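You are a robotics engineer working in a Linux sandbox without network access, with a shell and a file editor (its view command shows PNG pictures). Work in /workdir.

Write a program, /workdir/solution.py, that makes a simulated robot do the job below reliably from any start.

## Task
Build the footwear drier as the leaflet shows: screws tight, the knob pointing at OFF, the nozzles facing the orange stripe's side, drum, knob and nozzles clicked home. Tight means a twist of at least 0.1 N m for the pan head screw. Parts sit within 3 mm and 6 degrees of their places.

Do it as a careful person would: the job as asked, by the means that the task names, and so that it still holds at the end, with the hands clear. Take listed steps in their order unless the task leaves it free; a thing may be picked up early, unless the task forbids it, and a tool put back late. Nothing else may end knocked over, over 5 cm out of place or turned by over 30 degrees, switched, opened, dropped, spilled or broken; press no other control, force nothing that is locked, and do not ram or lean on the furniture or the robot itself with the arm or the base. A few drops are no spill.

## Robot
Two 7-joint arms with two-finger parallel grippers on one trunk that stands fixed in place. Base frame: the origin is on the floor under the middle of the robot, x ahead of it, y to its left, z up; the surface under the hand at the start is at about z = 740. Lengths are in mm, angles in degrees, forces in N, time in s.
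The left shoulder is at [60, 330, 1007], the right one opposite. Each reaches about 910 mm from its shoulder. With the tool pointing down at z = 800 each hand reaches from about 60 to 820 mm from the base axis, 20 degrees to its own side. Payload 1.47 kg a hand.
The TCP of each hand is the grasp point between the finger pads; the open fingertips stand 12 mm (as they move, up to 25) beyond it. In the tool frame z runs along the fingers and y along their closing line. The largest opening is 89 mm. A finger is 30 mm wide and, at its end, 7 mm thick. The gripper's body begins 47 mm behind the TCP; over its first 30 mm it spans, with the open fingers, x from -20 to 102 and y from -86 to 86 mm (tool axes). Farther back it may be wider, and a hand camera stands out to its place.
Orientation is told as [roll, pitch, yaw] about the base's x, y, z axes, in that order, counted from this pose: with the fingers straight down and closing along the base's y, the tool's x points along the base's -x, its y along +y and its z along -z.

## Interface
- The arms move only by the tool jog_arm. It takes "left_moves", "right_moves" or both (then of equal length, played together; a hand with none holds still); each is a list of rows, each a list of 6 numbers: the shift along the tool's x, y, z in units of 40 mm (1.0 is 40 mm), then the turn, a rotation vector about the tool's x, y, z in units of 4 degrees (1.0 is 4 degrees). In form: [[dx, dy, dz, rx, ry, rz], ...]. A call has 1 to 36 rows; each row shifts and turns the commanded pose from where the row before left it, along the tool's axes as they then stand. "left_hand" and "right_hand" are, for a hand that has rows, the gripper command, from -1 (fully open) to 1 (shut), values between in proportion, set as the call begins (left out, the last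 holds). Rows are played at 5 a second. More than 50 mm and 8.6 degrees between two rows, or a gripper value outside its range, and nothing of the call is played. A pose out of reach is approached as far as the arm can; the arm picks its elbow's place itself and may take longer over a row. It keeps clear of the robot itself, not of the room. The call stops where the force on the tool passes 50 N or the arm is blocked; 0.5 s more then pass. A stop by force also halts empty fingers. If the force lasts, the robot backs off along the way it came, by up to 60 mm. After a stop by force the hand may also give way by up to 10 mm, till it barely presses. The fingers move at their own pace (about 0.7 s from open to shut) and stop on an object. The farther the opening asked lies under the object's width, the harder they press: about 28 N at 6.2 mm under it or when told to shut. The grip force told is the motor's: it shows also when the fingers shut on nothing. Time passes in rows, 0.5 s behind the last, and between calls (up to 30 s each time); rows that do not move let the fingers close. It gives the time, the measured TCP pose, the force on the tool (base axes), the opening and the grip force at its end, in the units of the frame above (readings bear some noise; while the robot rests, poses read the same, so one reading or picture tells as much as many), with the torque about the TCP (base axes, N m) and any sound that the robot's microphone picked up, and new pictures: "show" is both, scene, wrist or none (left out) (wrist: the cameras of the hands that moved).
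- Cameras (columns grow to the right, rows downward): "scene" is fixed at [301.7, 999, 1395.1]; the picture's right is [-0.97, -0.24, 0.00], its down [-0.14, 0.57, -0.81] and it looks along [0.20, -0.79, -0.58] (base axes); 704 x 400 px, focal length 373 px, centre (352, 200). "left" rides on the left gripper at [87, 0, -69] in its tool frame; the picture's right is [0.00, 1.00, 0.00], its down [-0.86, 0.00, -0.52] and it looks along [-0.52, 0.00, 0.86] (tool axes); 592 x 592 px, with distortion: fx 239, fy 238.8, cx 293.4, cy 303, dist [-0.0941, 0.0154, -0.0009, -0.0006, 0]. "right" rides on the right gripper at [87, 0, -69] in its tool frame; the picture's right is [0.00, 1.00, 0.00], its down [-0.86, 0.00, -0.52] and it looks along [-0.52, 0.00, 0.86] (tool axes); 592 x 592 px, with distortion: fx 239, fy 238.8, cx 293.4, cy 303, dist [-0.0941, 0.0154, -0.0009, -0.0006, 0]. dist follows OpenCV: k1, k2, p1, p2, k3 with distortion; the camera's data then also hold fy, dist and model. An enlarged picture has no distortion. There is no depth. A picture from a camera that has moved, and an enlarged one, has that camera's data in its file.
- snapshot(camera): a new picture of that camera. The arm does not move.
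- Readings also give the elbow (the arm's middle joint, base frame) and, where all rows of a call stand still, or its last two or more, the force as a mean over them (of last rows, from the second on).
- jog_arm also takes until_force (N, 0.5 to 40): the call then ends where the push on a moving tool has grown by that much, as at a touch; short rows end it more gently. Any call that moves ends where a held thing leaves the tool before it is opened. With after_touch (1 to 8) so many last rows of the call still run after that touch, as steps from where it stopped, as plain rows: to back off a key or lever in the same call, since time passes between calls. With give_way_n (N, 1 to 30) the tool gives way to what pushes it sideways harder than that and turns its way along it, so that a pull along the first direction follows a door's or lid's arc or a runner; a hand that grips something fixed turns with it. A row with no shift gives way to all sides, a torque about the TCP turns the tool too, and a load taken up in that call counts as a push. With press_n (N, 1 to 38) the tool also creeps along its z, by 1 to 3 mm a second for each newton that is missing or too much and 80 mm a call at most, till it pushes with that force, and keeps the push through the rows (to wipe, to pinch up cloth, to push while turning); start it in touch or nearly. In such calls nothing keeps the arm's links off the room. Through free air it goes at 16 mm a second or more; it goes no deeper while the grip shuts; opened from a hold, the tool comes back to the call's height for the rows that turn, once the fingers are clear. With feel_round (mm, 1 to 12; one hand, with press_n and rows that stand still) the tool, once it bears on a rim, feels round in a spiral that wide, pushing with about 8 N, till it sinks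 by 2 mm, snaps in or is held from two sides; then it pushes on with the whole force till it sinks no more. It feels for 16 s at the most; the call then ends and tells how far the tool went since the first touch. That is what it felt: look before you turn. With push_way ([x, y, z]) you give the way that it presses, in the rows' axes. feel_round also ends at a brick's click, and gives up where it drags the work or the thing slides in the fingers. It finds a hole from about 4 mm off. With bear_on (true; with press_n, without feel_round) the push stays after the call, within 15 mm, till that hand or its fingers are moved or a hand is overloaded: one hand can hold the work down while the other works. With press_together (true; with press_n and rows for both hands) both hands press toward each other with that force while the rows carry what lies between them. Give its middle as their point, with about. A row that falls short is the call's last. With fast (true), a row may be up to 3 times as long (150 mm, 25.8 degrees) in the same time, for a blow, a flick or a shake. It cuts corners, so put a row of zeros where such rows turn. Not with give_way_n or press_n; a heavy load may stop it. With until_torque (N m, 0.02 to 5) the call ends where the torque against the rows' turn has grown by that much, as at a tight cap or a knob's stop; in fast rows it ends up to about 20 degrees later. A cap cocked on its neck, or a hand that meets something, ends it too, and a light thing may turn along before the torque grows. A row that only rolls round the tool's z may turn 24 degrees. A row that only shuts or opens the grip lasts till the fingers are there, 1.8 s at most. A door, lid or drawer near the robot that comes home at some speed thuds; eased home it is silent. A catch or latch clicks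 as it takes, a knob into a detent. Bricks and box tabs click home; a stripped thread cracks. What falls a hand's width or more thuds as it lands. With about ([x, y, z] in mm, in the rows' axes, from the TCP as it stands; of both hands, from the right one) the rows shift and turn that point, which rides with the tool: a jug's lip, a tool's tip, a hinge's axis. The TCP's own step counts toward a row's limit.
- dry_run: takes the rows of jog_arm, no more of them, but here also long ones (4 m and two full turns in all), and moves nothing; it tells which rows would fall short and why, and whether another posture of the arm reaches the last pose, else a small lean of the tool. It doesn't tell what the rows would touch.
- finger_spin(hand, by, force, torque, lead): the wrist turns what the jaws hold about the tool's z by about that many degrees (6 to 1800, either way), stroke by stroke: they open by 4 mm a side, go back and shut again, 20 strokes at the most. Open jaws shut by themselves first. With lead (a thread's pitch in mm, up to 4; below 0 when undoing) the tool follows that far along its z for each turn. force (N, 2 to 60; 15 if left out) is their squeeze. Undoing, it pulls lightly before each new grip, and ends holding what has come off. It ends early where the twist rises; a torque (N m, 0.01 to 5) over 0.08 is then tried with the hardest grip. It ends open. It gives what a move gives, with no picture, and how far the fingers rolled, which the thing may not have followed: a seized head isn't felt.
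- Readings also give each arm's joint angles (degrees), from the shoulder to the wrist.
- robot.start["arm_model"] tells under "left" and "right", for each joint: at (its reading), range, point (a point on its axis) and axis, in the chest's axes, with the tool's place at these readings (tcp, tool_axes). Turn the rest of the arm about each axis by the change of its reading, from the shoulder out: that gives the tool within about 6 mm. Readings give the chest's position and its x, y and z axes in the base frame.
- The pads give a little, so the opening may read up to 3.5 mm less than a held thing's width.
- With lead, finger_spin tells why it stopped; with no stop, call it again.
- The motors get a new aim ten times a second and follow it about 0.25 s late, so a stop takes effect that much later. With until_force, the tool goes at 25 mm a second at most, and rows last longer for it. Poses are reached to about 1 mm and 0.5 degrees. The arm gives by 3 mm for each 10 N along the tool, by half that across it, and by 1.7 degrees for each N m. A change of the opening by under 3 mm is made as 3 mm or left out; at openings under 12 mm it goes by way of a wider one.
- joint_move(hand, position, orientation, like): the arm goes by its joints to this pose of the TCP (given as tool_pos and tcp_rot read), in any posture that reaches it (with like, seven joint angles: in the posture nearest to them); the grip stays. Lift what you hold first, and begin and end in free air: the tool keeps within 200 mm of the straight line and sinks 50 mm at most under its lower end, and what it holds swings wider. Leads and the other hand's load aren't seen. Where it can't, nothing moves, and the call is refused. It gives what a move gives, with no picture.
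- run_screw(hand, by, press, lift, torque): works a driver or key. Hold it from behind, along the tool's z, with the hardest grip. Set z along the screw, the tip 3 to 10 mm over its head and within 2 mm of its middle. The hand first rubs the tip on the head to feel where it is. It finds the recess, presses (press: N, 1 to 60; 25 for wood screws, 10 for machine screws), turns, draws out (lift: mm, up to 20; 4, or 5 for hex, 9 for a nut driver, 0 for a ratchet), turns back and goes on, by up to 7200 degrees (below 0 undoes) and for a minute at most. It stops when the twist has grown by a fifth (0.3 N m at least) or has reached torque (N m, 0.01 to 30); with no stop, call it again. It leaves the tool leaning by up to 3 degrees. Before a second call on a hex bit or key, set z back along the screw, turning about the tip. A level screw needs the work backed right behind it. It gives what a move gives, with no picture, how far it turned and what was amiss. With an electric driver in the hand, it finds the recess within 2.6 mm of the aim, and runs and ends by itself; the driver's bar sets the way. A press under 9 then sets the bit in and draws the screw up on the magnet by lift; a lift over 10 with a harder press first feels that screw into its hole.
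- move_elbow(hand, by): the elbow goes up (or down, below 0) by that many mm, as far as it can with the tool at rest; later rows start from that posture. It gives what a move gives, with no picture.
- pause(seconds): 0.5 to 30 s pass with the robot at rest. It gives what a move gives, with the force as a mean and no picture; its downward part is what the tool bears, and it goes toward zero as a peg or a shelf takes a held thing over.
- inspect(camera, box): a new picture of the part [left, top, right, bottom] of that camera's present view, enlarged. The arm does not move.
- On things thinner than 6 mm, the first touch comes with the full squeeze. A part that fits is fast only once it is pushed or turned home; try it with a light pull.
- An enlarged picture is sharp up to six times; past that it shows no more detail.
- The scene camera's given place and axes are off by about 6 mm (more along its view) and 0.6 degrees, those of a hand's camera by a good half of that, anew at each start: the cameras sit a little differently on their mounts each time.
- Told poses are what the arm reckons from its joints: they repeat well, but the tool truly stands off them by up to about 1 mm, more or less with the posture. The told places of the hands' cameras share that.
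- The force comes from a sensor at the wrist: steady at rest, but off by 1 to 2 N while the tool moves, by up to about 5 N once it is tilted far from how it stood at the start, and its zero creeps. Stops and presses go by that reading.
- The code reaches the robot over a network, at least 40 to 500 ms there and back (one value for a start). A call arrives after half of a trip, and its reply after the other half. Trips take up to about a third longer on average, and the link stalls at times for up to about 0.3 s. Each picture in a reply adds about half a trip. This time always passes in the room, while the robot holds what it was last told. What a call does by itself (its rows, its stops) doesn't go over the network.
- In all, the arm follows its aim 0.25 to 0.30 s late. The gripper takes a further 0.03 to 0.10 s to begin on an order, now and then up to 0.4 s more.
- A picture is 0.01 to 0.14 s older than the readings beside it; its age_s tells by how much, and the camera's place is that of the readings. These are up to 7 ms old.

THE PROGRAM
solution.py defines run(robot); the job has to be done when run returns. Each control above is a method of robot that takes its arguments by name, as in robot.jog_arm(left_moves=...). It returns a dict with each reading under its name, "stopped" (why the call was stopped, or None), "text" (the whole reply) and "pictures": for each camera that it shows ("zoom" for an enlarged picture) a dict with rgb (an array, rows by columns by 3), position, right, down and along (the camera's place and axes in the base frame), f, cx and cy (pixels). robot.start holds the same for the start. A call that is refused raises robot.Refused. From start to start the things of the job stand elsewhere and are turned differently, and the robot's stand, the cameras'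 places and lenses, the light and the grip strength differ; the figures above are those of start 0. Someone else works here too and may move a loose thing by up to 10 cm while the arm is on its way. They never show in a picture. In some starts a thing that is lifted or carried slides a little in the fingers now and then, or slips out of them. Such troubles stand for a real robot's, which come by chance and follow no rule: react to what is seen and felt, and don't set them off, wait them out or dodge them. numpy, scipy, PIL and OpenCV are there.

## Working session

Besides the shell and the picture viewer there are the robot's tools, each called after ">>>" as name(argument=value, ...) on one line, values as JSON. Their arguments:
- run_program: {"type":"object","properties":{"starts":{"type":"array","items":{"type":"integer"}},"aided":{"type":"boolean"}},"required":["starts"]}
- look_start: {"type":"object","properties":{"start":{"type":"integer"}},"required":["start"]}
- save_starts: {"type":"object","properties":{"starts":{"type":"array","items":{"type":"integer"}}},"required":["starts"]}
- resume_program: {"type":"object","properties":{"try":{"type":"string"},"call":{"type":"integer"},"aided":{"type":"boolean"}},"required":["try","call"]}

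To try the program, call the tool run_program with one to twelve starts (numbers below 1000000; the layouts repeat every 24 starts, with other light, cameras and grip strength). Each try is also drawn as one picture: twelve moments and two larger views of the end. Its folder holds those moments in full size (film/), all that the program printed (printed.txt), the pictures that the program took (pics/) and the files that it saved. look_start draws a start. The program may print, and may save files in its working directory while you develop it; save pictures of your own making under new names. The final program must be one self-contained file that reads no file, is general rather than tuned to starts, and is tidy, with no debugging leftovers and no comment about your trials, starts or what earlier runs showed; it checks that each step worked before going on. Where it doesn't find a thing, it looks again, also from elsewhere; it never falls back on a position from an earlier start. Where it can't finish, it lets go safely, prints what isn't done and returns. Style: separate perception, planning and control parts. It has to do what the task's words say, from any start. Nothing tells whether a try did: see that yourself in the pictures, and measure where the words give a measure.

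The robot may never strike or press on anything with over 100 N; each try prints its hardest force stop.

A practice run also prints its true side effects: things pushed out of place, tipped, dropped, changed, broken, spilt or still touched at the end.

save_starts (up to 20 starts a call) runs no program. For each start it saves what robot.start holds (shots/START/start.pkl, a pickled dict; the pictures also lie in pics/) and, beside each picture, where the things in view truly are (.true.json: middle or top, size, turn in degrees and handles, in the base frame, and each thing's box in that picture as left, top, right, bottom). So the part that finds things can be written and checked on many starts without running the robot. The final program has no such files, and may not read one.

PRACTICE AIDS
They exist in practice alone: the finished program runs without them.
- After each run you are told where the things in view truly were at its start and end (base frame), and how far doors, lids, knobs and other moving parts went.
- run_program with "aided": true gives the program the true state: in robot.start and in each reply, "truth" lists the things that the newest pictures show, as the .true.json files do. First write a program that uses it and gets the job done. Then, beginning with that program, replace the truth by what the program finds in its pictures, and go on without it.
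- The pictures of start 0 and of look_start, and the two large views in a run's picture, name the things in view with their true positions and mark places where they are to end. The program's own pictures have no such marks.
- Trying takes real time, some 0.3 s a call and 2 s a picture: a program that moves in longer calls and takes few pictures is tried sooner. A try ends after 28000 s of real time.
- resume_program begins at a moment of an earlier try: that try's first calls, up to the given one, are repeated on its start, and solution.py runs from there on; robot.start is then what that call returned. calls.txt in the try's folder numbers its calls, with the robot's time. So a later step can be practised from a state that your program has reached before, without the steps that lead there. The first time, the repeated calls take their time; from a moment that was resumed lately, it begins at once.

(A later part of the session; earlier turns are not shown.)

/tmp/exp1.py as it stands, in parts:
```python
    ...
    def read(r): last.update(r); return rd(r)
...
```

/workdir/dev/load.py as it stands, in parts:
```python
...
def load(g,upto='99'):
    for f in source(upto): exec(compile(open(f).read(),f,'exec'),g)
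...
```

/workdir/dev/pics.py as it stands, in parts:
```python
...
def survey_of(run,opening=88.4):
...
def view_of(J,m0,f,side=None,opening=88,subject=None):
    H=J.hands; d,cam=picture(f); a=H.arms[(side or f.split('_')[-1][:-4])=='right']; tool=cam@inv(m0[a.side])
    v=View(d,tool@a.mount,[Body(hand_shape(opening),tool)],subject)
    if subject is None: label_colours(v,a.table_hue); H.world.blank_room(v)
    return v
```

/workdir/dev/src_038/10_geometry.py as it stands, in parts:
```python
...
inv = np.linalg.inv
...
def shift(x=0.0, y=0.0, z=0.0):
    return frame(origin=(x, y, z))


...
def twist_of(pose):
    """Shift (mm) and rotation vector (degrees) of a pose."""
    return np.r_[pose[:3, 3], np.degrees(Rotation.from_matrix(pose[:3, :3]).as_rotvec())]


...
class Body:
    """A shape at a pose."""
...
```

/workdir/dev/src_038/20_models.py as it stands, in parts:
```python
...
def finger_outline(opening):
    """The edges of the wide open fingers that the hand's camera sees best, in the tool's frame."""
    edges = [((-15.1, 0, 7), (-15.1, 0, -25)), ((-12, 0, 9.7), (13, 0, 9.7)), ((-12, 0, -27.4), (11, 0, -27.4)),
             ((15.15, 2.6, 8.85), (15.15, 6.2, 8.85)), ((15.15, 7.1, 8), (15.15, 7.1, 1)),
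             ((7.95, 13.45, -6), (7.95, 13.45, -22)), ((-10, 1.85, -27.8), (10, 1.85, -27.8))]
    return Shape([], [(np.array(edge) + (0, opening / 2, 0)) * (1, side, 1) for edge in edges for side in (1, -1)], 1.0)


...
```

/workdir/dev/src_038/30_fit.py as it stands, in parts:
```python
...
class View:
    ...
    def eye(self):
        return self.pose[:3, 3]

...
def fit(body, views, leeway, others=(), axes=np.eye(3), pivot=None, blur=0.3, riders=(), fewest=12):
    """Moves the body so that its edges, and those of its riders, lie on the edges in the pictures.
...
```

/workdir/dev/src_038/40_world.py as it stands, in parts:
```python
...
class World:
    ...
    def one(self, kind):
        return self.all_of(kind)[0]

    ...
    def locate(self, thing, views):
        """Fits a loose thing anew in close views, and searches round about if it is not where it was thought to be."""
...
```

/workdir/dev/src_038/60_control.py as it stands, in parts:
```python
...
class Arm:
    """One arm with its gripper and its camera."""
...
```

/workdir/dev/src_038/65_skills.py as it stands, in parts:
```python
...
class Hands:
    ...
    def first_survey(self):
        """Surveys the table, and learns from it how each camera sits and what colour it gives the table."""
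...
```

View /tmp/v.png

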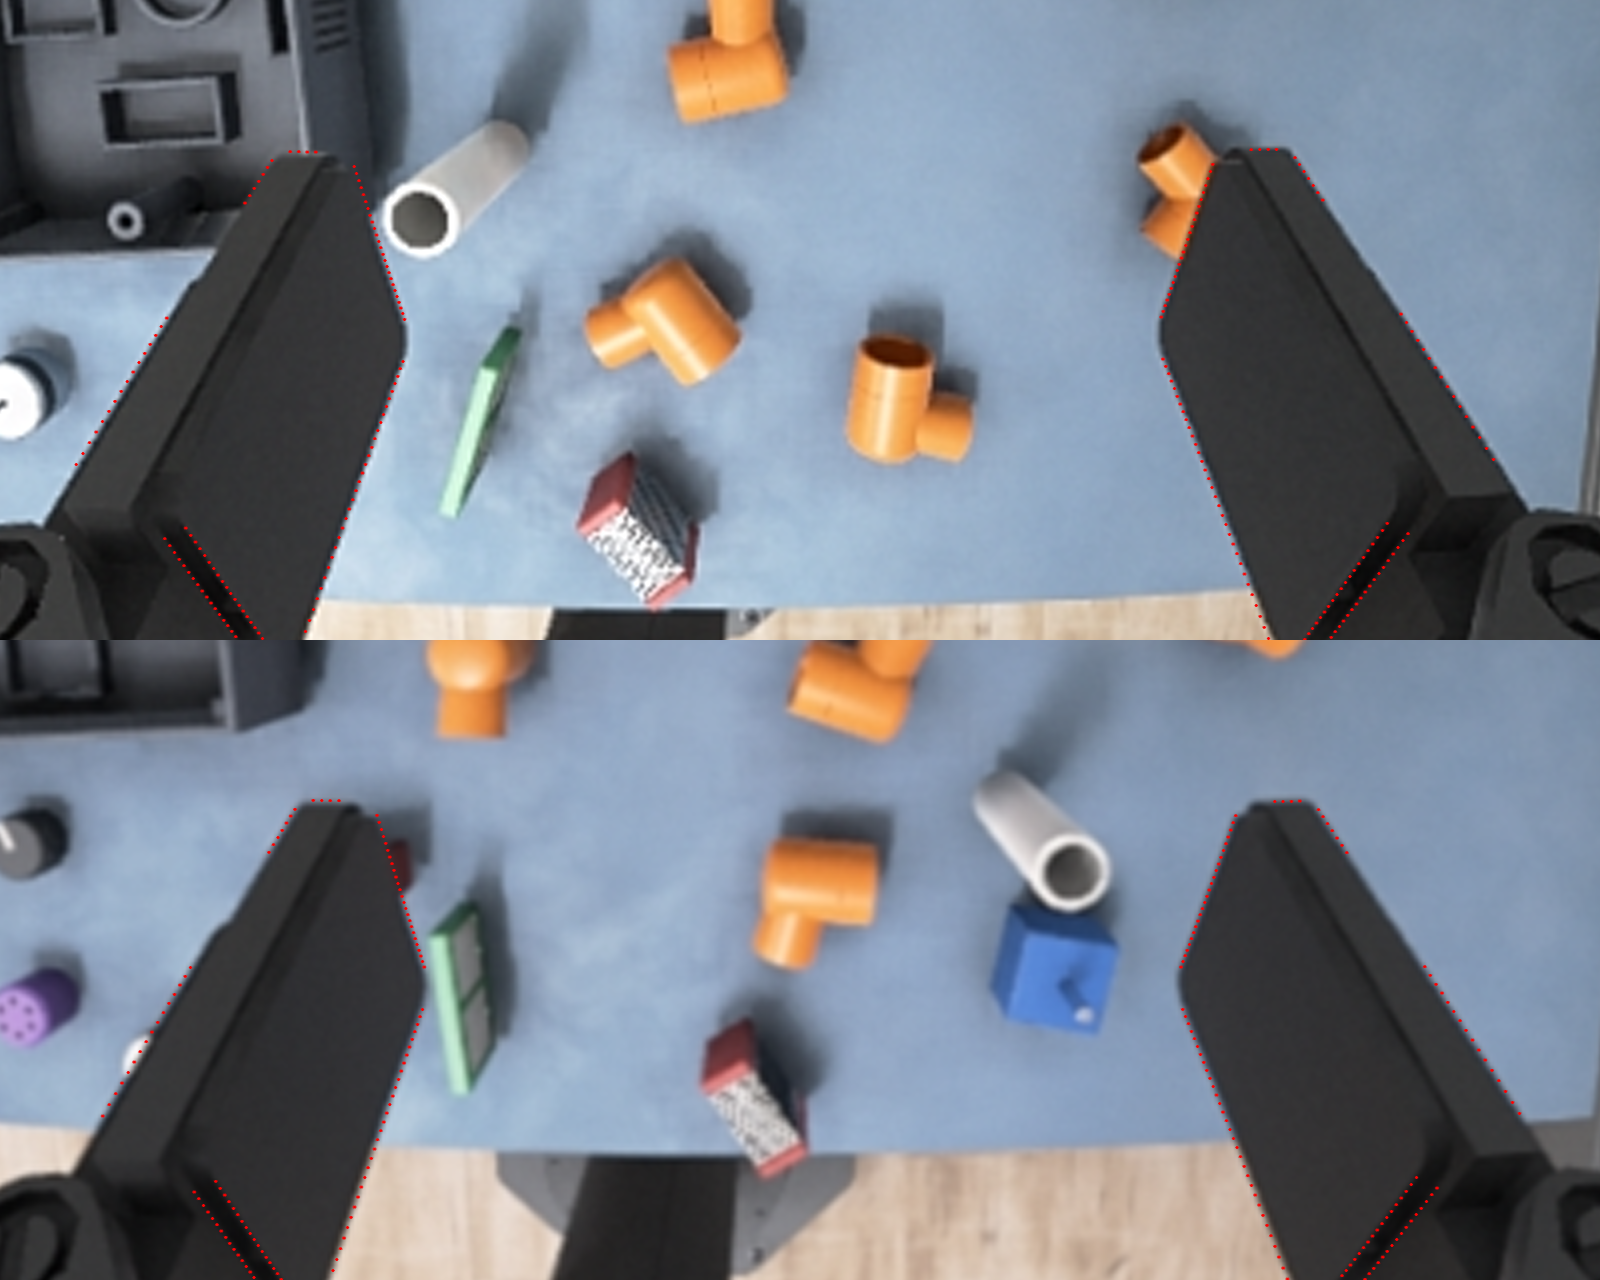

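```bash
cd /workdir; cat > /tmp/t45.py <<'E'
exec(open('/workdir/dev/pics.py').read())
run='039_start200'
J,m0=survey_of(run); H=J.hands; a=H.arms[1]; views=H.by[a]
hand=[copy.copy(v) for v in views]
for v in hand: v.pose,v.screens=a.mount,[]
for o in (88.0,88.2,88.3,88.4,88.5,88.6,88.7,88.8,88.9,89):
    p,sup=fit(Body(finger_outline(o),np.eye(4)),hand,(4,4,4,.01,.01,.01),blur=.15); print(o,round(sup,2),r1(-p[:3,3]))
s=pickle.load(open('/workdir/shots/200/start.pkl','rb'))
class R: start=s
print(r1(twist_of(inv(Arm(R,'right').mount)@a.mount),2))
for v in hand: v.pose=Arm(R,'right').mount
for o in (88.3,88.4,88.5,88.8):
    p,sup=fit(Body(finger_outline(o),np.eye(4)),hand,(4,4,4,.01,.01,.01),blur=.15); print(o,round(sup,2),r1(-p[:3,3]))
H.first_survey(); W=J.world
P='/workdir/runs/%s/pics/'%run; pipe=W.one(LONG_PIPE); pipe.pose=shift(695,-387,740)
vs=[view_of(J,m0,P+'1232_right.png'),view_of(J,m0,P+'1233_zoom.png','right',subject=pipe.heart),view_of(J,m0,P+'1237_right.png'),view_of(J,m0,P+'1238_zoom.png','right',subject=pipe.heart)]
for v in (vs[:2],vs[2:],vs):
    pipe.pose=shift(695,-387,740); print(W.locate(pipe,v),r1(pipe.centre))
E
python3 /tmp/t45.py
```

```text
88.0 0.88 [-8.0, 0.1, 7.9]
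88.2 0.89 [-7.9, 0.1, 7.8]
88.3 0.89 [-7.8, 0.1, 7.8]
88.4 0.89 [-7.7, 0.1, 7.7]
88.5 0.9 [-7.6, 0.1, 7.7]
88.6 0.9 [-7.6, 0.1, 7.6]
88.7 0.9 [-7.5, 0.1, 7.6]
88.8 0.9 [-7.4, 0.1, 7.5]
88.9 0.89 [-7.3, 0.1, 7.5]
89 0.89 [-7.3, 0.1, 7.4]
[-1.3, -1.21, -1.08, -0.1, -0.02, 0.07]
88.3 0.54 [1.1, -1.2, 7.3]
88.4 0.53 [2.8, -1.2, 7.3]
88.5 0.53 [2.9, -1.2, 7.2]
88.8 0.53 [3.1, -1.2, 7.1]
0.5131766888994566 [695.6, -386.5, 820.2]
0.48996706279493485 [696.7, -387.1, 819.9]
0.439352490842987 [696.5, -387.1, 820.1]
```

```bash
cd /workdir; ls; ls dev dev/src; wc -l dev/src/*; cat dev/src/30_fit.py
```

```text
__pycache__
data
dev
pics
runs
shots
solution.py
start0
dev:
ba.py
base.py
build.sh
c.sh
cal0.npy
edit.py
exp.py
fk.py
hook.py
ins.py
last.py
lg.sh
load.py
m.py
meas.py
mkexp.sh
mont.py
mountL.npy
mountR.npy
old
over.sh
pics.py
pm.py
rect.py
replay.py
screws.py
sheet.py
show.sh
src
src_031
src_032
src_034
src_035
src_038

dev/src:
10_geometry.py
20_models.py
25_kinds.py
30_fit.py
35_search.py
40_world.py
50_planning.py
60_control.py
65_skills.py
70_job.py
   288 dev/src/10_geometry.py
   167 dev/src/20_models.py
   134 dev/src/25_kinds.py
   233 dev/src/30_fit.py
   491 dev/src/35_search.py
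   300 dev/src/40_world.py
   476 dev/src/50_planning.py
   152 dev/src/60_control.py
   574 dev/src/65_skills.py
   227 dev/src/70_job.py
  3042 total
# ======================================================================================================
# PERCEPTION
# ======================================================================================================

class View:
    """A picture with its camera's pose, and the bodies (the hand) that screen parts of it.

    A whole picture gets a colour label for each pixel; an enlarged one has a subject, the point that it is to show.
    """

    def __init__(self, picture, pose, screens=(), subject=None):
        self.rgb = np.ascontiguousarray(picture["rgb"], np.uint8)
        self.pose, self.screens, self.subject = pose, list(screens), subject
        self.focal = float(picture["f"]), float(picture.get("fy", picture["f"]))
        self.middle = float(picture["cx"]), float(picture["cy"])
        self.lens = [float(term) for term in picture.get("dist", ())]
        self.size = self.rgb.shape[1::-1]
        self.labels = None

    @property
    def eye(self):
        return self.pose[:3, 3]

    @property
    def scale(self):
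        """The pixels to a mm at the subject."""
        return self.focal[0] / norm(self.subject - self.eye)

    def depth(self, points):
        return (points - self.eye) @ self.pose[:3, 2]

    def _image_of(self, points, precision):
        """Columns, rows and depths of points."""
        back = inv(self.pose).astype(precision)
        x, y, depth = back[:3, :3] @ points.reshape(-1, 3).astype(precision, copy=False).T + back[:3, 3:]
        scale = 1 / np.maximum(depth, 1e-3)
        x, y = np.clip(x * scale, -4, 4), np.clip(y * scale, -4, 4)
        if any(self.lens):
            k1, k2, p1, p2, k3 = self.lens
            r2 = x * x + y * y
            radial = 1 + r2 * (k1 + r2 * (k2 + r2 * k3)) + 2 * p2 * x + 2 * p1 * y
            x, y = x * radial + p2 * r2, y * radial + p1 * r2
        return x * self.focal[0] + self.middle[0], y * self.focal[1] + self.middle[1], depth

    def _within(self, columns, rows, depths, border):
        return ((columns > border) & (columns < self.size[0] - 1 - border) & (depths > 20)
                & (rows > border) & (rows < self.size[1] - 1 - border))

    def project(self, points):
        return np.stack(self._image_of(points, float)[:2], -1).reshape(points.shape[:-1] + (2,))

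    def frames(self, points, border=3):
        return self._within(*self._image_of(points, np.float32), border).reshape(points.shape[:-1])

    def _values(self, image, columns, rows, depths):
        inside = self._within(columns, rows, depths, 0)
        index = ((rows + 0.5).astype(np.int32) * self.size[0] + (columns + 0.5).astype(np.int32)) * inside
        values = image.reshape((-1,) + image.shape[2:])[index]
        values[~inside] = 0
        return values

    def sample(self, image, points):
        """The image's values where the points show; zero outside the picture."""
        return self._values(image, *self._image_of(points, np.float32)).reshape(points.shape[:-1] + image.shape[2:])

    def sample_along(self, field, points, ends):
        """The same for a complex image, each value turned back by twice the angle of the line from its point to its end."""
        start, end = self._image_of(points, np.float32), self._image_of(ends, np.float32)
        across, down = end[0] - start[0], end[1] - start[1]
        values = self._values(field, *start) * (across - 1j * down) ** 2 / (across * across + down * down + 1e-6)
        return values.reshape(points.shape[:-1])

    def sees(self, points, bodies=()):
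        """Which points lie in the picture and are hidden neither by the bodies nor by the hands."""
        seen = self.frames(points)
        for body in (*self.screens, *bodies):
            if seen.any():
                seen[seen] = ~body.hides(self.eye, points[seen])
        return seen


class EdgeProbe:
    """The picture's contrast across each visible edge point of a body, within reach (mm) of that point."""

    SAMPLES = 20
    MOST_POINTS = 900

    def __init__(self, body, view, others, reach):
        points, directions = body.shape.outline(carry(inv(body.pose), view.eye))
        seen = np.flatnonzero(view.frames(carry(body.pose, points)))
        seen = seen[::1 + len(seen) // (2 * self.MOST_POINTS)]
        seen = seen[view.sees(carry(body.pose, points[seen]), [body, *others])]
        world, ways = carry(body.pose, points[seen]), directions[seen] @ body.pose[:3, :3].T
        scale = view.focal[0] / np.maximum(view.depth(world), 1)
        along = view.project(world + 0.1 * ways) - view.project(world)
        usable = norm(along, axis=1) > 0.03 * scale
        self.view, self.points, self.scale = view, points[seen][usable], scale[usable]
        self.pixels, along = view.project(world[usable]), unit(along[usable])
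        self.across = along[:, ::-1] * (1, -1)
        self.step = np.maximum(0.7, reach * self.scale / self.SAMPLES)
        self.contrast = self._contrast(along) if len(self.points) else np.zeros((0, 2 * self.SAMPLES + 1))
        c = self.contrast
        self.peaks = np.zeros_like(c)
        self.peaks[:, 1:-1] = ((c[:, 1:-1] > c[:, :-2]) & (c[:, 1:-1] >= c[:, 2:])) * c[:, 1:-1] ** 2 / (
            c[:, 1:-1] ** 2 + 6.0 ** 2)
        ticks = np.arange(-self.SAMPLES, self.SAMPLES + 1.0) + np.zeros_like(c)
        ticks[:, 1:-1] += np.clip((c[:, :-2] - c[:, 2:]) / np.minimum(
            2 * (c[:, :-2] - 2 * c[:, 1:-1] + c[:, 2:]), -1e-6), -0.5, 0.5)
        self.places = ticks * (self.step / self.scale)[:, None]

    def _contrast(self, along):
        ticks = np.arange(-self.SAMPLES - 1, self.SAMPLES + 2)
        line = self.pixels[:, None] + (self.step[:, None] * ticks)[..., None] * self.across[:, None]
        low, high = np.maximum(line.min((0, 1)) - 5, 0).astype(int), (line.max((0, 1)) + 6).astype(int)
        image = self.view.rgb[low[1]:high[1], low[0]:high[0]].astype(np.float32)
        image = cv2.GaussianBlur(image, (0, 0), max(0.6, 0.5 * np.median(self.step)))
        colours = 0
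        for side in (-1.5, 0, 1.5):
            at = (line + side * along[:, None] - low).astype(np.float32)
            colours = colours + cv2.remap(image, at[..., 0], at[..., 1], cv2.INTER_LINEAR,
                                          borderMode=cv2.BORDER_REPLICATE) / 3
        return norm(colours[:, 2:] - colours[:, :-2], axis=2) / np.sqrt(np.maximum(self.step, 1))[:, None]

    def offsets(self, pose):
        """How far (mm) each point has moved across its edge when the body stands at this pose."""
        moved = self.view.project(carry(pose, self.points)) - self.pixels
        return (moved * self.across).sum(1) / self.scale

    def slopes(self, pose, pivot):
        """The change of the offsets with a twist of the body about the pivot."""
        world = carry(pose, self.points)
        here = self.view.project(world)
        slope = np.stack([((self.view.project(world + 0.1 * axis) - here) * self.across).sum(1)
                          for axis in np.eye(3)], 1) * 10 / self.scale[:, None]
        return np.c_[slope, np.radians(np.cross(world - pivot, slope))]

    def match(self, pose, width):
        """For each point the distance to the likeliest edge, and the trust in that edge."""
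        misses = self.places - self.offsets(pose)[:, None]
        width = np.maximum(width, 0.9 / self.scale)[:, None]
        trust = self.peaks * np.exp(-0.5 * (misses / width) ** 2)
        best = np.arange(len(trust)), trust.argmax(1)
        return misses[best], trust[best]

    def scores(self, offsets, width):
        """For rows of offsets: how well the moved points lie on edges, summed over the points."""
        spread = np.maximum(width * self.scale / self.step, 1.0)[:, None]
        near = self.peaks.copy()
        for ticks in range(1, 7):
            fade = np.exp(-0.5 * (ticks / spread) ** 2)
            near[:, ticks:] = np.maximum(near[:, ticks:], self.peaks[:, :-ticks] * fade)
            near[:, :-ticks] = np.maximum(near[:, :-ticks], self.peaks[:, ticks:] * fade)
        ticks = np.clip(np.rint(offsets * self.scale / self.step) + self.SAMPLES, 0, 2 * self.SAMPLES).astype(int)
        return near[np.arange(len(near)), ticks].sum(1)


GUESSES = np.vstack([np.zeros(6), np.random.default_rng(0).normal(size=(1500, 6))])


def probe_all(body, riders, pose, views, others, reach):
    """Probes of a body at a new pose, and of the riders that go along with it; their points count in its frame."""
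    parts, probes = [Body(part.shape, pose @ inv(body.pose) @ part.pose) for part in (body, *riders)], []
    for part, view in itertools.product(parts, views):
        probe = EdgeProbe(part, view, [other for other in (*parts, *others) if other is not part], reach)
        if len(probe.points):
            probe.points = carry(inv(pose) @ part.pose, probe.points)
            probes.append(probe)
    return probes


def fit(body, views, leeway, others=(), axes=np.eye(3), pivot=None, blur=0.3, riders=(), fewest=12):
    """Moves the body so that its edges, and those of its riders, lie on the edges in the pictures.

    The leeway tells how far it may be off in shift and turn, along the given axes through the pivot; the blur,
    how truly the shape is drawn (mm). Returns the new pose and its support: the share of the edge points that
    the pictures bear out, or zero if too few are in view.
    """
    pivot = body.centre if pivot is None else pivot
    leeway = np.asarray(leeway, float)
    basis = np.kron(np.eye(2), axes) * leeway
    stray = max(*leeway[:3], np.radians(leeway[3:].max()) * body.shape.radius)
    state, pose = np.zeros(6), body.pose
    for reach, widths in ((max(2.5 * stray, 2.0), np.geomspace(max(stray / 3, 0.6), 0.6, 3)), (2.0, (0.5, 0.4, 0.3))):
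        probes = probe_all(body, riders, pose, views, others, reach)
        count = sum(len(probe.points) for probe in probes)
        if count < fewest:
            return body.pose, 0.0
        slopes = [probe.slopes(pose, pivot + basis[:3] @ state) @ basis for probe in probes]
        if pose is body.pose:
            scores = sum(probe.scores(GUESSES @ slope.T, widths[0]) for probe, slope in zip(probes, slopes))
            state = GUESSES[np.argmax(scores / count - 0.004 * (GUESSES ** 2).sum(1))].copy()
        slopes = np.vstack(slopes)
        for width in np.repeat(widths, 3):
            pose = about(pivot, pose_of(basis @ state)) @ body.pose
            misses, trust = np.hstack([probe.match(pose, width) for probe in probes])
            weighted = slopes.T * trust * min(1.0, 25 / count) / blur ** 2
            state += np.linalg.solve(weighted @ slopes + np.eye(6), weighted @ misses - state)
        pose = about(pivot, pose_of(basis @ state)) @ body.pose
    return pose, float(np.hstack([probe.match(pose, body.shape.tolerance)[1] for probe in probes]).mean())


def fit_mount(views, mount, opening):
    """Corrects a camera's place on the hand, and its views, by where they show the wide open fingers."""
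    in_hand = [copy.copy(view) for view in views]
    for view in in_hand:
        view.pose, view.screens = mount, []
    fingers = fit(Body(finger_outline(opening), np.eye(4)), in_hand, (4, 4, 4, 0.01, 0.01, 0.01), blur=0.15)[0]
    for view in views:
        view.pose = view.pose @ inv(mount) @ inv(fingers) @ mount
    return inv(fingers) @ mount


def fit_tilt(bodies, views, pivot):
    """The turn of a camera, about a point in its own frame, that makes its views of standing bodies agree."""
    leeway = np.r_[np.tile((6, 6, 1.0, 1e-3, 1e-3, 2), len(bodies)), 0.4, 0.4, 0.4]
    state, cameras = np.zeros(len(leeway)), [view.pose for view in views]
    poses = [body.pose for body in bodies]
    for reach, widths in ((6.0, (2.5, 1.5, 1.0)), (3.0, (1.0, 0.7, 0.5))):
        probes = [(index, EdgeProbe(Body(body.shape, poses[index]), view, (), reach))
                  for index, body in enumerate(bodies) for view in views]
        slopes = np.vstack([np.c_[np.kron(np.eye(len(bodies))[index], probe.slopes(poses[index], bodies[index].centre)),
                                  -probe.slopes(poses[index], carry(probe.view.pose, pivot))[:, 3:]
                                  @ probe.view.pose[:3, :3]] for index, probe in probes]) * leeway
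        for width in np.repeat(widths, 3):
            misses, trust = np.hstack([probe.match(poses[index], width) for index, probe in probes])
            weighted = slopes.T * trust * 200 / max(len(trust), 200) / 0.4 ** 2
            state += np.linalg.solve(weighted @ slopes + np.eye(len(state)), weighted @ misses - state)
            twists = (state * leeway)[:-3].reshape(-1, 6)
            poses = [about(body.centre, pose_of(twist)) @ body.pose for body, twist in zip(bodies, twists)]
            tilt = about(pivot, pose_of(np.r_[0, 0, 0, (state * leeway)[-3:]]))
            for view, camera in zip(views, cameras):
                view.pose = camera @ tilt
    return tilt
```

```bash
cd /workdir; cat dev/src/25_kinds.py; cat /tmp/t45.py; cat dev/pics.py
```

```text
class Kind:
    """What is known of one sort of thing.

    colours   the colour labels that it mostly shows; also, those that it shows here and there
    spins     the turns that leave it as it is
    downs     its directions that point down where it can be set on the table; odd_downs, where else it may rest
    pinches   where fingers can take it: (point between them, their closing line, width, cost)
    decks     the heights of its flat tops, on which other things may lie
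    marks     points on or beside it that show other colours, and these colours
    holes     the mouths of its holes in which a screw can stand, and how deep the screw's tip may be in them
    """

    def __init__(self, name, shape, colours, spins=(np.eye(4),), downs=(-Z,), odd_downs=(), pinches=(), decks=(),
                 marks=None, also="", holes=()):
        self.name, self.shape, self.colours, self.also = name, shape, colours.split(), also.split()
        self.spins, self.pinches, self.decks, self.marks, self.holes = np.array(spins), pinches, decks, marks, holes
        self.heart, self.height = shape.skin.mean(0), shape.corners[:, 2].max()
        self.stands = [self._rests(down) for down in downs]
        self.rests = np.vstack(self.stands + [self._rests(down) for down in odd_downs])

    def _rests(self, down):
        """The poses in which it rests with that direction down and its heart over the origin, at every heading."""
        rest = swing(down, -Z)
        rest = shift(*-carry(rest, self.heart)[:2], -carry(rest, self.shape.corners)[:, 2].min()) @ rest
        alike = sum(np.allclose(spin[:3, :3] @ down, down) for spin in self.spins)
        return np.array([turn(Z, yaw) @ rest for yaw in np.arange(0, 360 / alike - 1, 15)])

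    def levelled(self, pose):
        """The pose turned about the heart, as little as can be, so that the thing would rest on level ground."""
        ups = (self.rests[:, None, 2:3, :3] @ self.spins[:, :3, :3]).reshape(-1, 3) @ pose[:3, :3].T
        return about(carry(pose, self.heart), swing(ups[ups[:, 2].argmax()], Z)) @ pose

    def is_at_rest(self, pose, degrees=8):
        return gap(pose, self.levelled(pose))[1] < degrees

    def turned_like(self, pose, other):
        """Of the poses that look the same as the given one, the one that is turned most like the other."""
        poses = pose @ self.spins
        pose = poses[np.argmax((poses[:, :3, :3] * other[:3, :3]).sum((1, 2)))]
        return pose @ turn(Z, twist_of(inv(pose) @ other)[5]) if len(self.spins) >= len(ROUND) else pose


def spins_of(count):
    return [turn(Z, 360 * k / count) for k in range(count)]


def across(width, *heights, line=Y, cost=0.0):
    return [((0, 0, height), line, width, cost) for height in heights]


def pipe_kind(name, length, colours):
    spins = [spin @ about((0, 0, length / 2), turn(X, flip)) for flip in (0, 180) for spin in ROUND]
    return Kind(name, pipe_shape(length), colours, spins, odd_downs=[X], also="dark",
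                pinches=across(26, length - 20) + across(26, length - 8, length - 45, cost=0.4))


ROUND = spins_of(24)
CASE = Kind("case", case_shape(), "dark grey", decks=[FLOOR], also="pale", pinches=[
    *(((x, y, 48), Y, 4, 0) for x in (-60, 0, 60) for y in (-83, 83)),
    *(((x, y, 48), X, 4, 0) for x in (-108, 108) for y in (-40, 40))])
PLATE = Kind("plate", plate_shape(), "pale grey", decks=[6], also="dark red",
             holes=[((*at, 6), (10, 13, 16)) for at in SCREW_HOLES],
             pinches=[((0, 45, 11), Y, 38, 0)] + [((x, y, 20), unit((x, y, 0)), 37, 3.0) for x, y in SOCKETS])
MOTOR = Kind("motor", Shape([peg(18, 0, 21, bevel=1), peg(2, 21, 31)], spacing=1.5), "pale grey dark shade", ROUND, (-Z, X),
             pinches=across(36, 15))
DRUM = Kind("drum", drum_shape(), "yellow", ROUND, (-Z, X, Z), pinches=across(52, 9))
HEATER = Kind("heater", heater_shape(), "red grey dark pale shade", spins_of(2), (-Z, X, Y),
              pinches=across(50, 28) + across(22, 28, line=X, cost=0.3), marks=(box((-7, 7), (-22, 22), (5, 20, 35)), "red"))
FILTER = Kind("filter", Shape([block(70, 8, 0, 41, bevel=1)], spacing=1.5), "green pale grey", spins_of(2), (-Z, Y),
              pinches=across(70, 29, line=X) + across(8, 31, cost=0.3) + [((0, y, 29), X, 70, 0.5) for y in (-2, 2)],
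              marks=(box((-33, 0, 33), (0,), (3, 20, 39)), "green"))
TIMER = Kind("timer", Shape([block(40, 40, 0, 33.5, bevel=0.8), peg(3, 33.5, 63)], spacing=1.5), "blue", spins_of(4),
             (-Z, X), pinches=across(40, 23))
POD = Kind("pod", Shape([peg(15, 0, 24, bevel=2)], spacing=1.5), "purple", ROUND, (-Z, X), [Z],
           across(30, 17) + across(30, 7, cost=0.5))
KNOB = Kind("knob", knob_shape(), "dark grey", downs=(-Z, X, -X), odd_downs=(Z, Y, -Y),
            pinches=[((0, 0, 8), bearing(angle), 31.8, 0) for angle in range(0, 180, 15)],
            marks=(box((0,), (3, 5, 7, 9, 11), (17,)), "pale grey"))
SCREW_DOWN = unit((1, 0, -0.19))                # a screw lies on the rims of its head and of its tip
SCREW = Kind("screw", screw_shape(), "grey dark pale shade", ROUND, [SCREW_DOWN], (-Z, Z), across(11, 18) + [
    ((-0.8, 0, 11), turn(SCREW_DOWN, skew)[:3, 1], width, 3.0)
    for skew, width in ((30, 16), (60, 20), (90, 20), (120, 20), (150, 16))])
PIPES = LONG_PIPE, SHORT_PIPE = pipe_kind("long pipe", 160, "dark"), pipe_kind("short pipe", 100, "pale grey")
NOZZLE = Kind("nozzle", nozzle_shape(), "orange wood", downs=(-Z, bearing(-4.6), bearing(184.6)),
              odd_downs=((0, 0.05, 1), Y, (0, -0.73, -0.68), (0, -0.98, 0.19)),
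              pinches=across(33, 16, 26, line=X) + [((0, -10, 21.5), Y, 53, 0.5), ((0, 0, 7), Y, 33, 1.5),
                                                    ((0, -24, 32.7), X, 26.5, 1.5), ((0, 0, 23), Z, 46, 2.0)])
DRIVER = Kind("screwdriver", driver_shape(), "yellow dark", ROUND, [X], [-Z], across(32, 180))
JIG = Kind("jig", jig_shape(), "wood orange", decks=[11.5, 19.7], also="pale red yellow",
           holes=[((*at, 19.7), (8.2,)) for at in JIG_HOLES])
RACK = Kind("rack", Shape([block(250, 60, 0, 10)] + [peg(9, 10, 32, (x, 0), 2) for x in (-96, -32, 32, 96)]),
            "wood orange", spins_of(2), decks=[10])
EASEL = Kind("leaflet", easel_shape(), "pale grey", also="dark table blue purple red green yellow wood orange",
             marks=(np.vstack([box((-10, -30), np.linspace(-200, 200, 9), (0,)),
                               box((0, 10, 20), (-240, -224, 224, 240), (0,))]), "table shade"))
EASEL.rests = np.array([turn(Z, yaw) @ EASEL.rests[0] for yaw in range(-40, 41, 8)])      # it faces the robot

LEANING = (*PIPES, DRIVER)                      # these have play in their seats
INVENTORY = [EASEL, CASE, PLATE, RACK, JIG, DRIVER, *[LONG_PIPE] * 2, *[SHORT_PIPE] * 2, *[NOZZLE] * 4, *[HEATER] * 2,
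             FILTER, TIMER, DRUM, POD, MOTOR, KNOB, *[SCREW] * 2]


class Thing(Body):
    """A thing of the job. One that is built in, or held, rides on its base."""

    def __init__(self, kind):
        self.kind, self.shape = kind, kind.shape
        self.base, self.local, self.found = None, None, False
        self.fast = False                       # whether it has been clicked or screwed home

    @property
    def pose(self):
        return self.local if self.base is None else self.base.pose @ self.local

    @pose.setter
    def pose(self, pose):
        self.local = pose if self.base is None else inv(self.base.pose) @ pose

    @property
    def heart(self):
        return carry(self.pose, self.kind.heart)

    def ride_on(self, base):
        pose = self.pose
        self.base = base
        self.pose = pose

    def corners(self):
        return carry(self.pose, self.shape.corners)

    def rides_on(self, other):
        return self is other or (isinstance(self.base, Thing) and self.base.rides_on(other))
exec(open('/workdir/dev/pics.py').read())
run='039_start200'
J,m0=survey_of(run); H=J.hands; a=H.arms[1]; views=H.by[a]
hand=[copy.copy(v) for v in views]
for v in hand: v.pose,v.screens=a.mount,[]
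for o in (88.0,88.2,88.3,88.4,88.5,88.6,88.7,88.8,88.9,89):
    p,sup=fit(Body(finger_outline(o),np.eye(4)),hand,(4,4,4,.01,.01,.01),blur=.15); print(o,round(sup,2),r1(-p[:3,3]))
s=pickle.load(open('/workdir/shots/200/start.pkl','rb'))
class R: start=s
print(r1(twist_of(inv(Arm(R,'right').mount)@a.mount),2))
for v in hand: v.pose=Arm(R,'right').mount
for o in (88.3,88.4,88.5,88.8):
    p,sup=fit(Body(finger_outline(o),np.eye(4)),hand,(4,4,4,.01,.01,.01),blur=.15); print(o,round(sup,2),r1(-p[:3,3]))
H.first_survey(); W=J.world
P='/workdir/runs/%s/pics/'%run; pipe=W.one(LONG_PIPE); pipe.pose=shift(695,-387,740)
vs=[view_of(J,m0,P+'1232_right.png'),view_of(J,m0,P+'1233_zoom.png','right',subject=pipe.heart),view_of(J,m0,P+'1237_right.png'),view_of(J,m0,P+'1238_zoom.png','right',subject=pipe.heart)]
for v in (vs[:2],vs[2:],vs):
    pipe.pose=shift(695,-387,740); print(W.locate(pipe,v),r1(pipe.centre))
"""exec(open('/workdir/dev/pics.py').read()); H,views,mounts0=survey_of('039_start200'): the first survey, redone from a run's saved pictures"""
exec(open('/workdir/dev/replay.py').read())
import json
num=lambda f:int(os.path.basename(f).split('_')[0])
def picture(f):
    d=json.load(open(f[:-4]+'.json')); d['rgb']=cv2.imread(f)[...,::-1]
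    l,_,r=np.linalg.svd(np.c_[d['right'],d['down'],d['along']]); return d,frame(l@r,d['position'])
def survey_of(run,opening=88.4):
    start=pickle.load(open('/workdir/shots/%d/start.pkl'%(int(run.split('start')[1])%24),'rb'))
    class R: pass
    R.start=start; J=Job(R); H=J.hands; m0={a.side:a.mount.copy() for a in H.arms}
    fs=[f for f in sorted(glob.glob('/workdir/runs/%s/pics/*.png'%run),key=num) if num(f)>0]
    by={a:[] for a in H.arms}; last=None
    for f in fs:
        side=f.split('_')[-1][:-4]
        if side=='zoom' or (last=='right' and side=='left'): break
        d,cam=picture(f); a=H.arms[side=='right']; a.opening=opening; tool=cam@inv(a.mount); last=side
        if abs(tool[2,3]-TABLE-320)>4: break
        by[a].append(View(d,cam,[Body(hand_shape(88),tool)]))
    H.survey=lambda *a: by; H.by=by
    return J,m0
def view_of(J,m0,f,side=None,opening=88,subject=None):
    H=J.hands; d,cam=picture(f); a=H.arms[(side or f.split('_')[-1][:-4])=='right']; tool=cam@inv(m0[a.side])
    v=View(d,tool@a.mount,[Body(hand_shape(opening),tool)],subject)
    if subject is None: label_colours(v,a.table_hue); H.world.blank_room(v)
    return v
```

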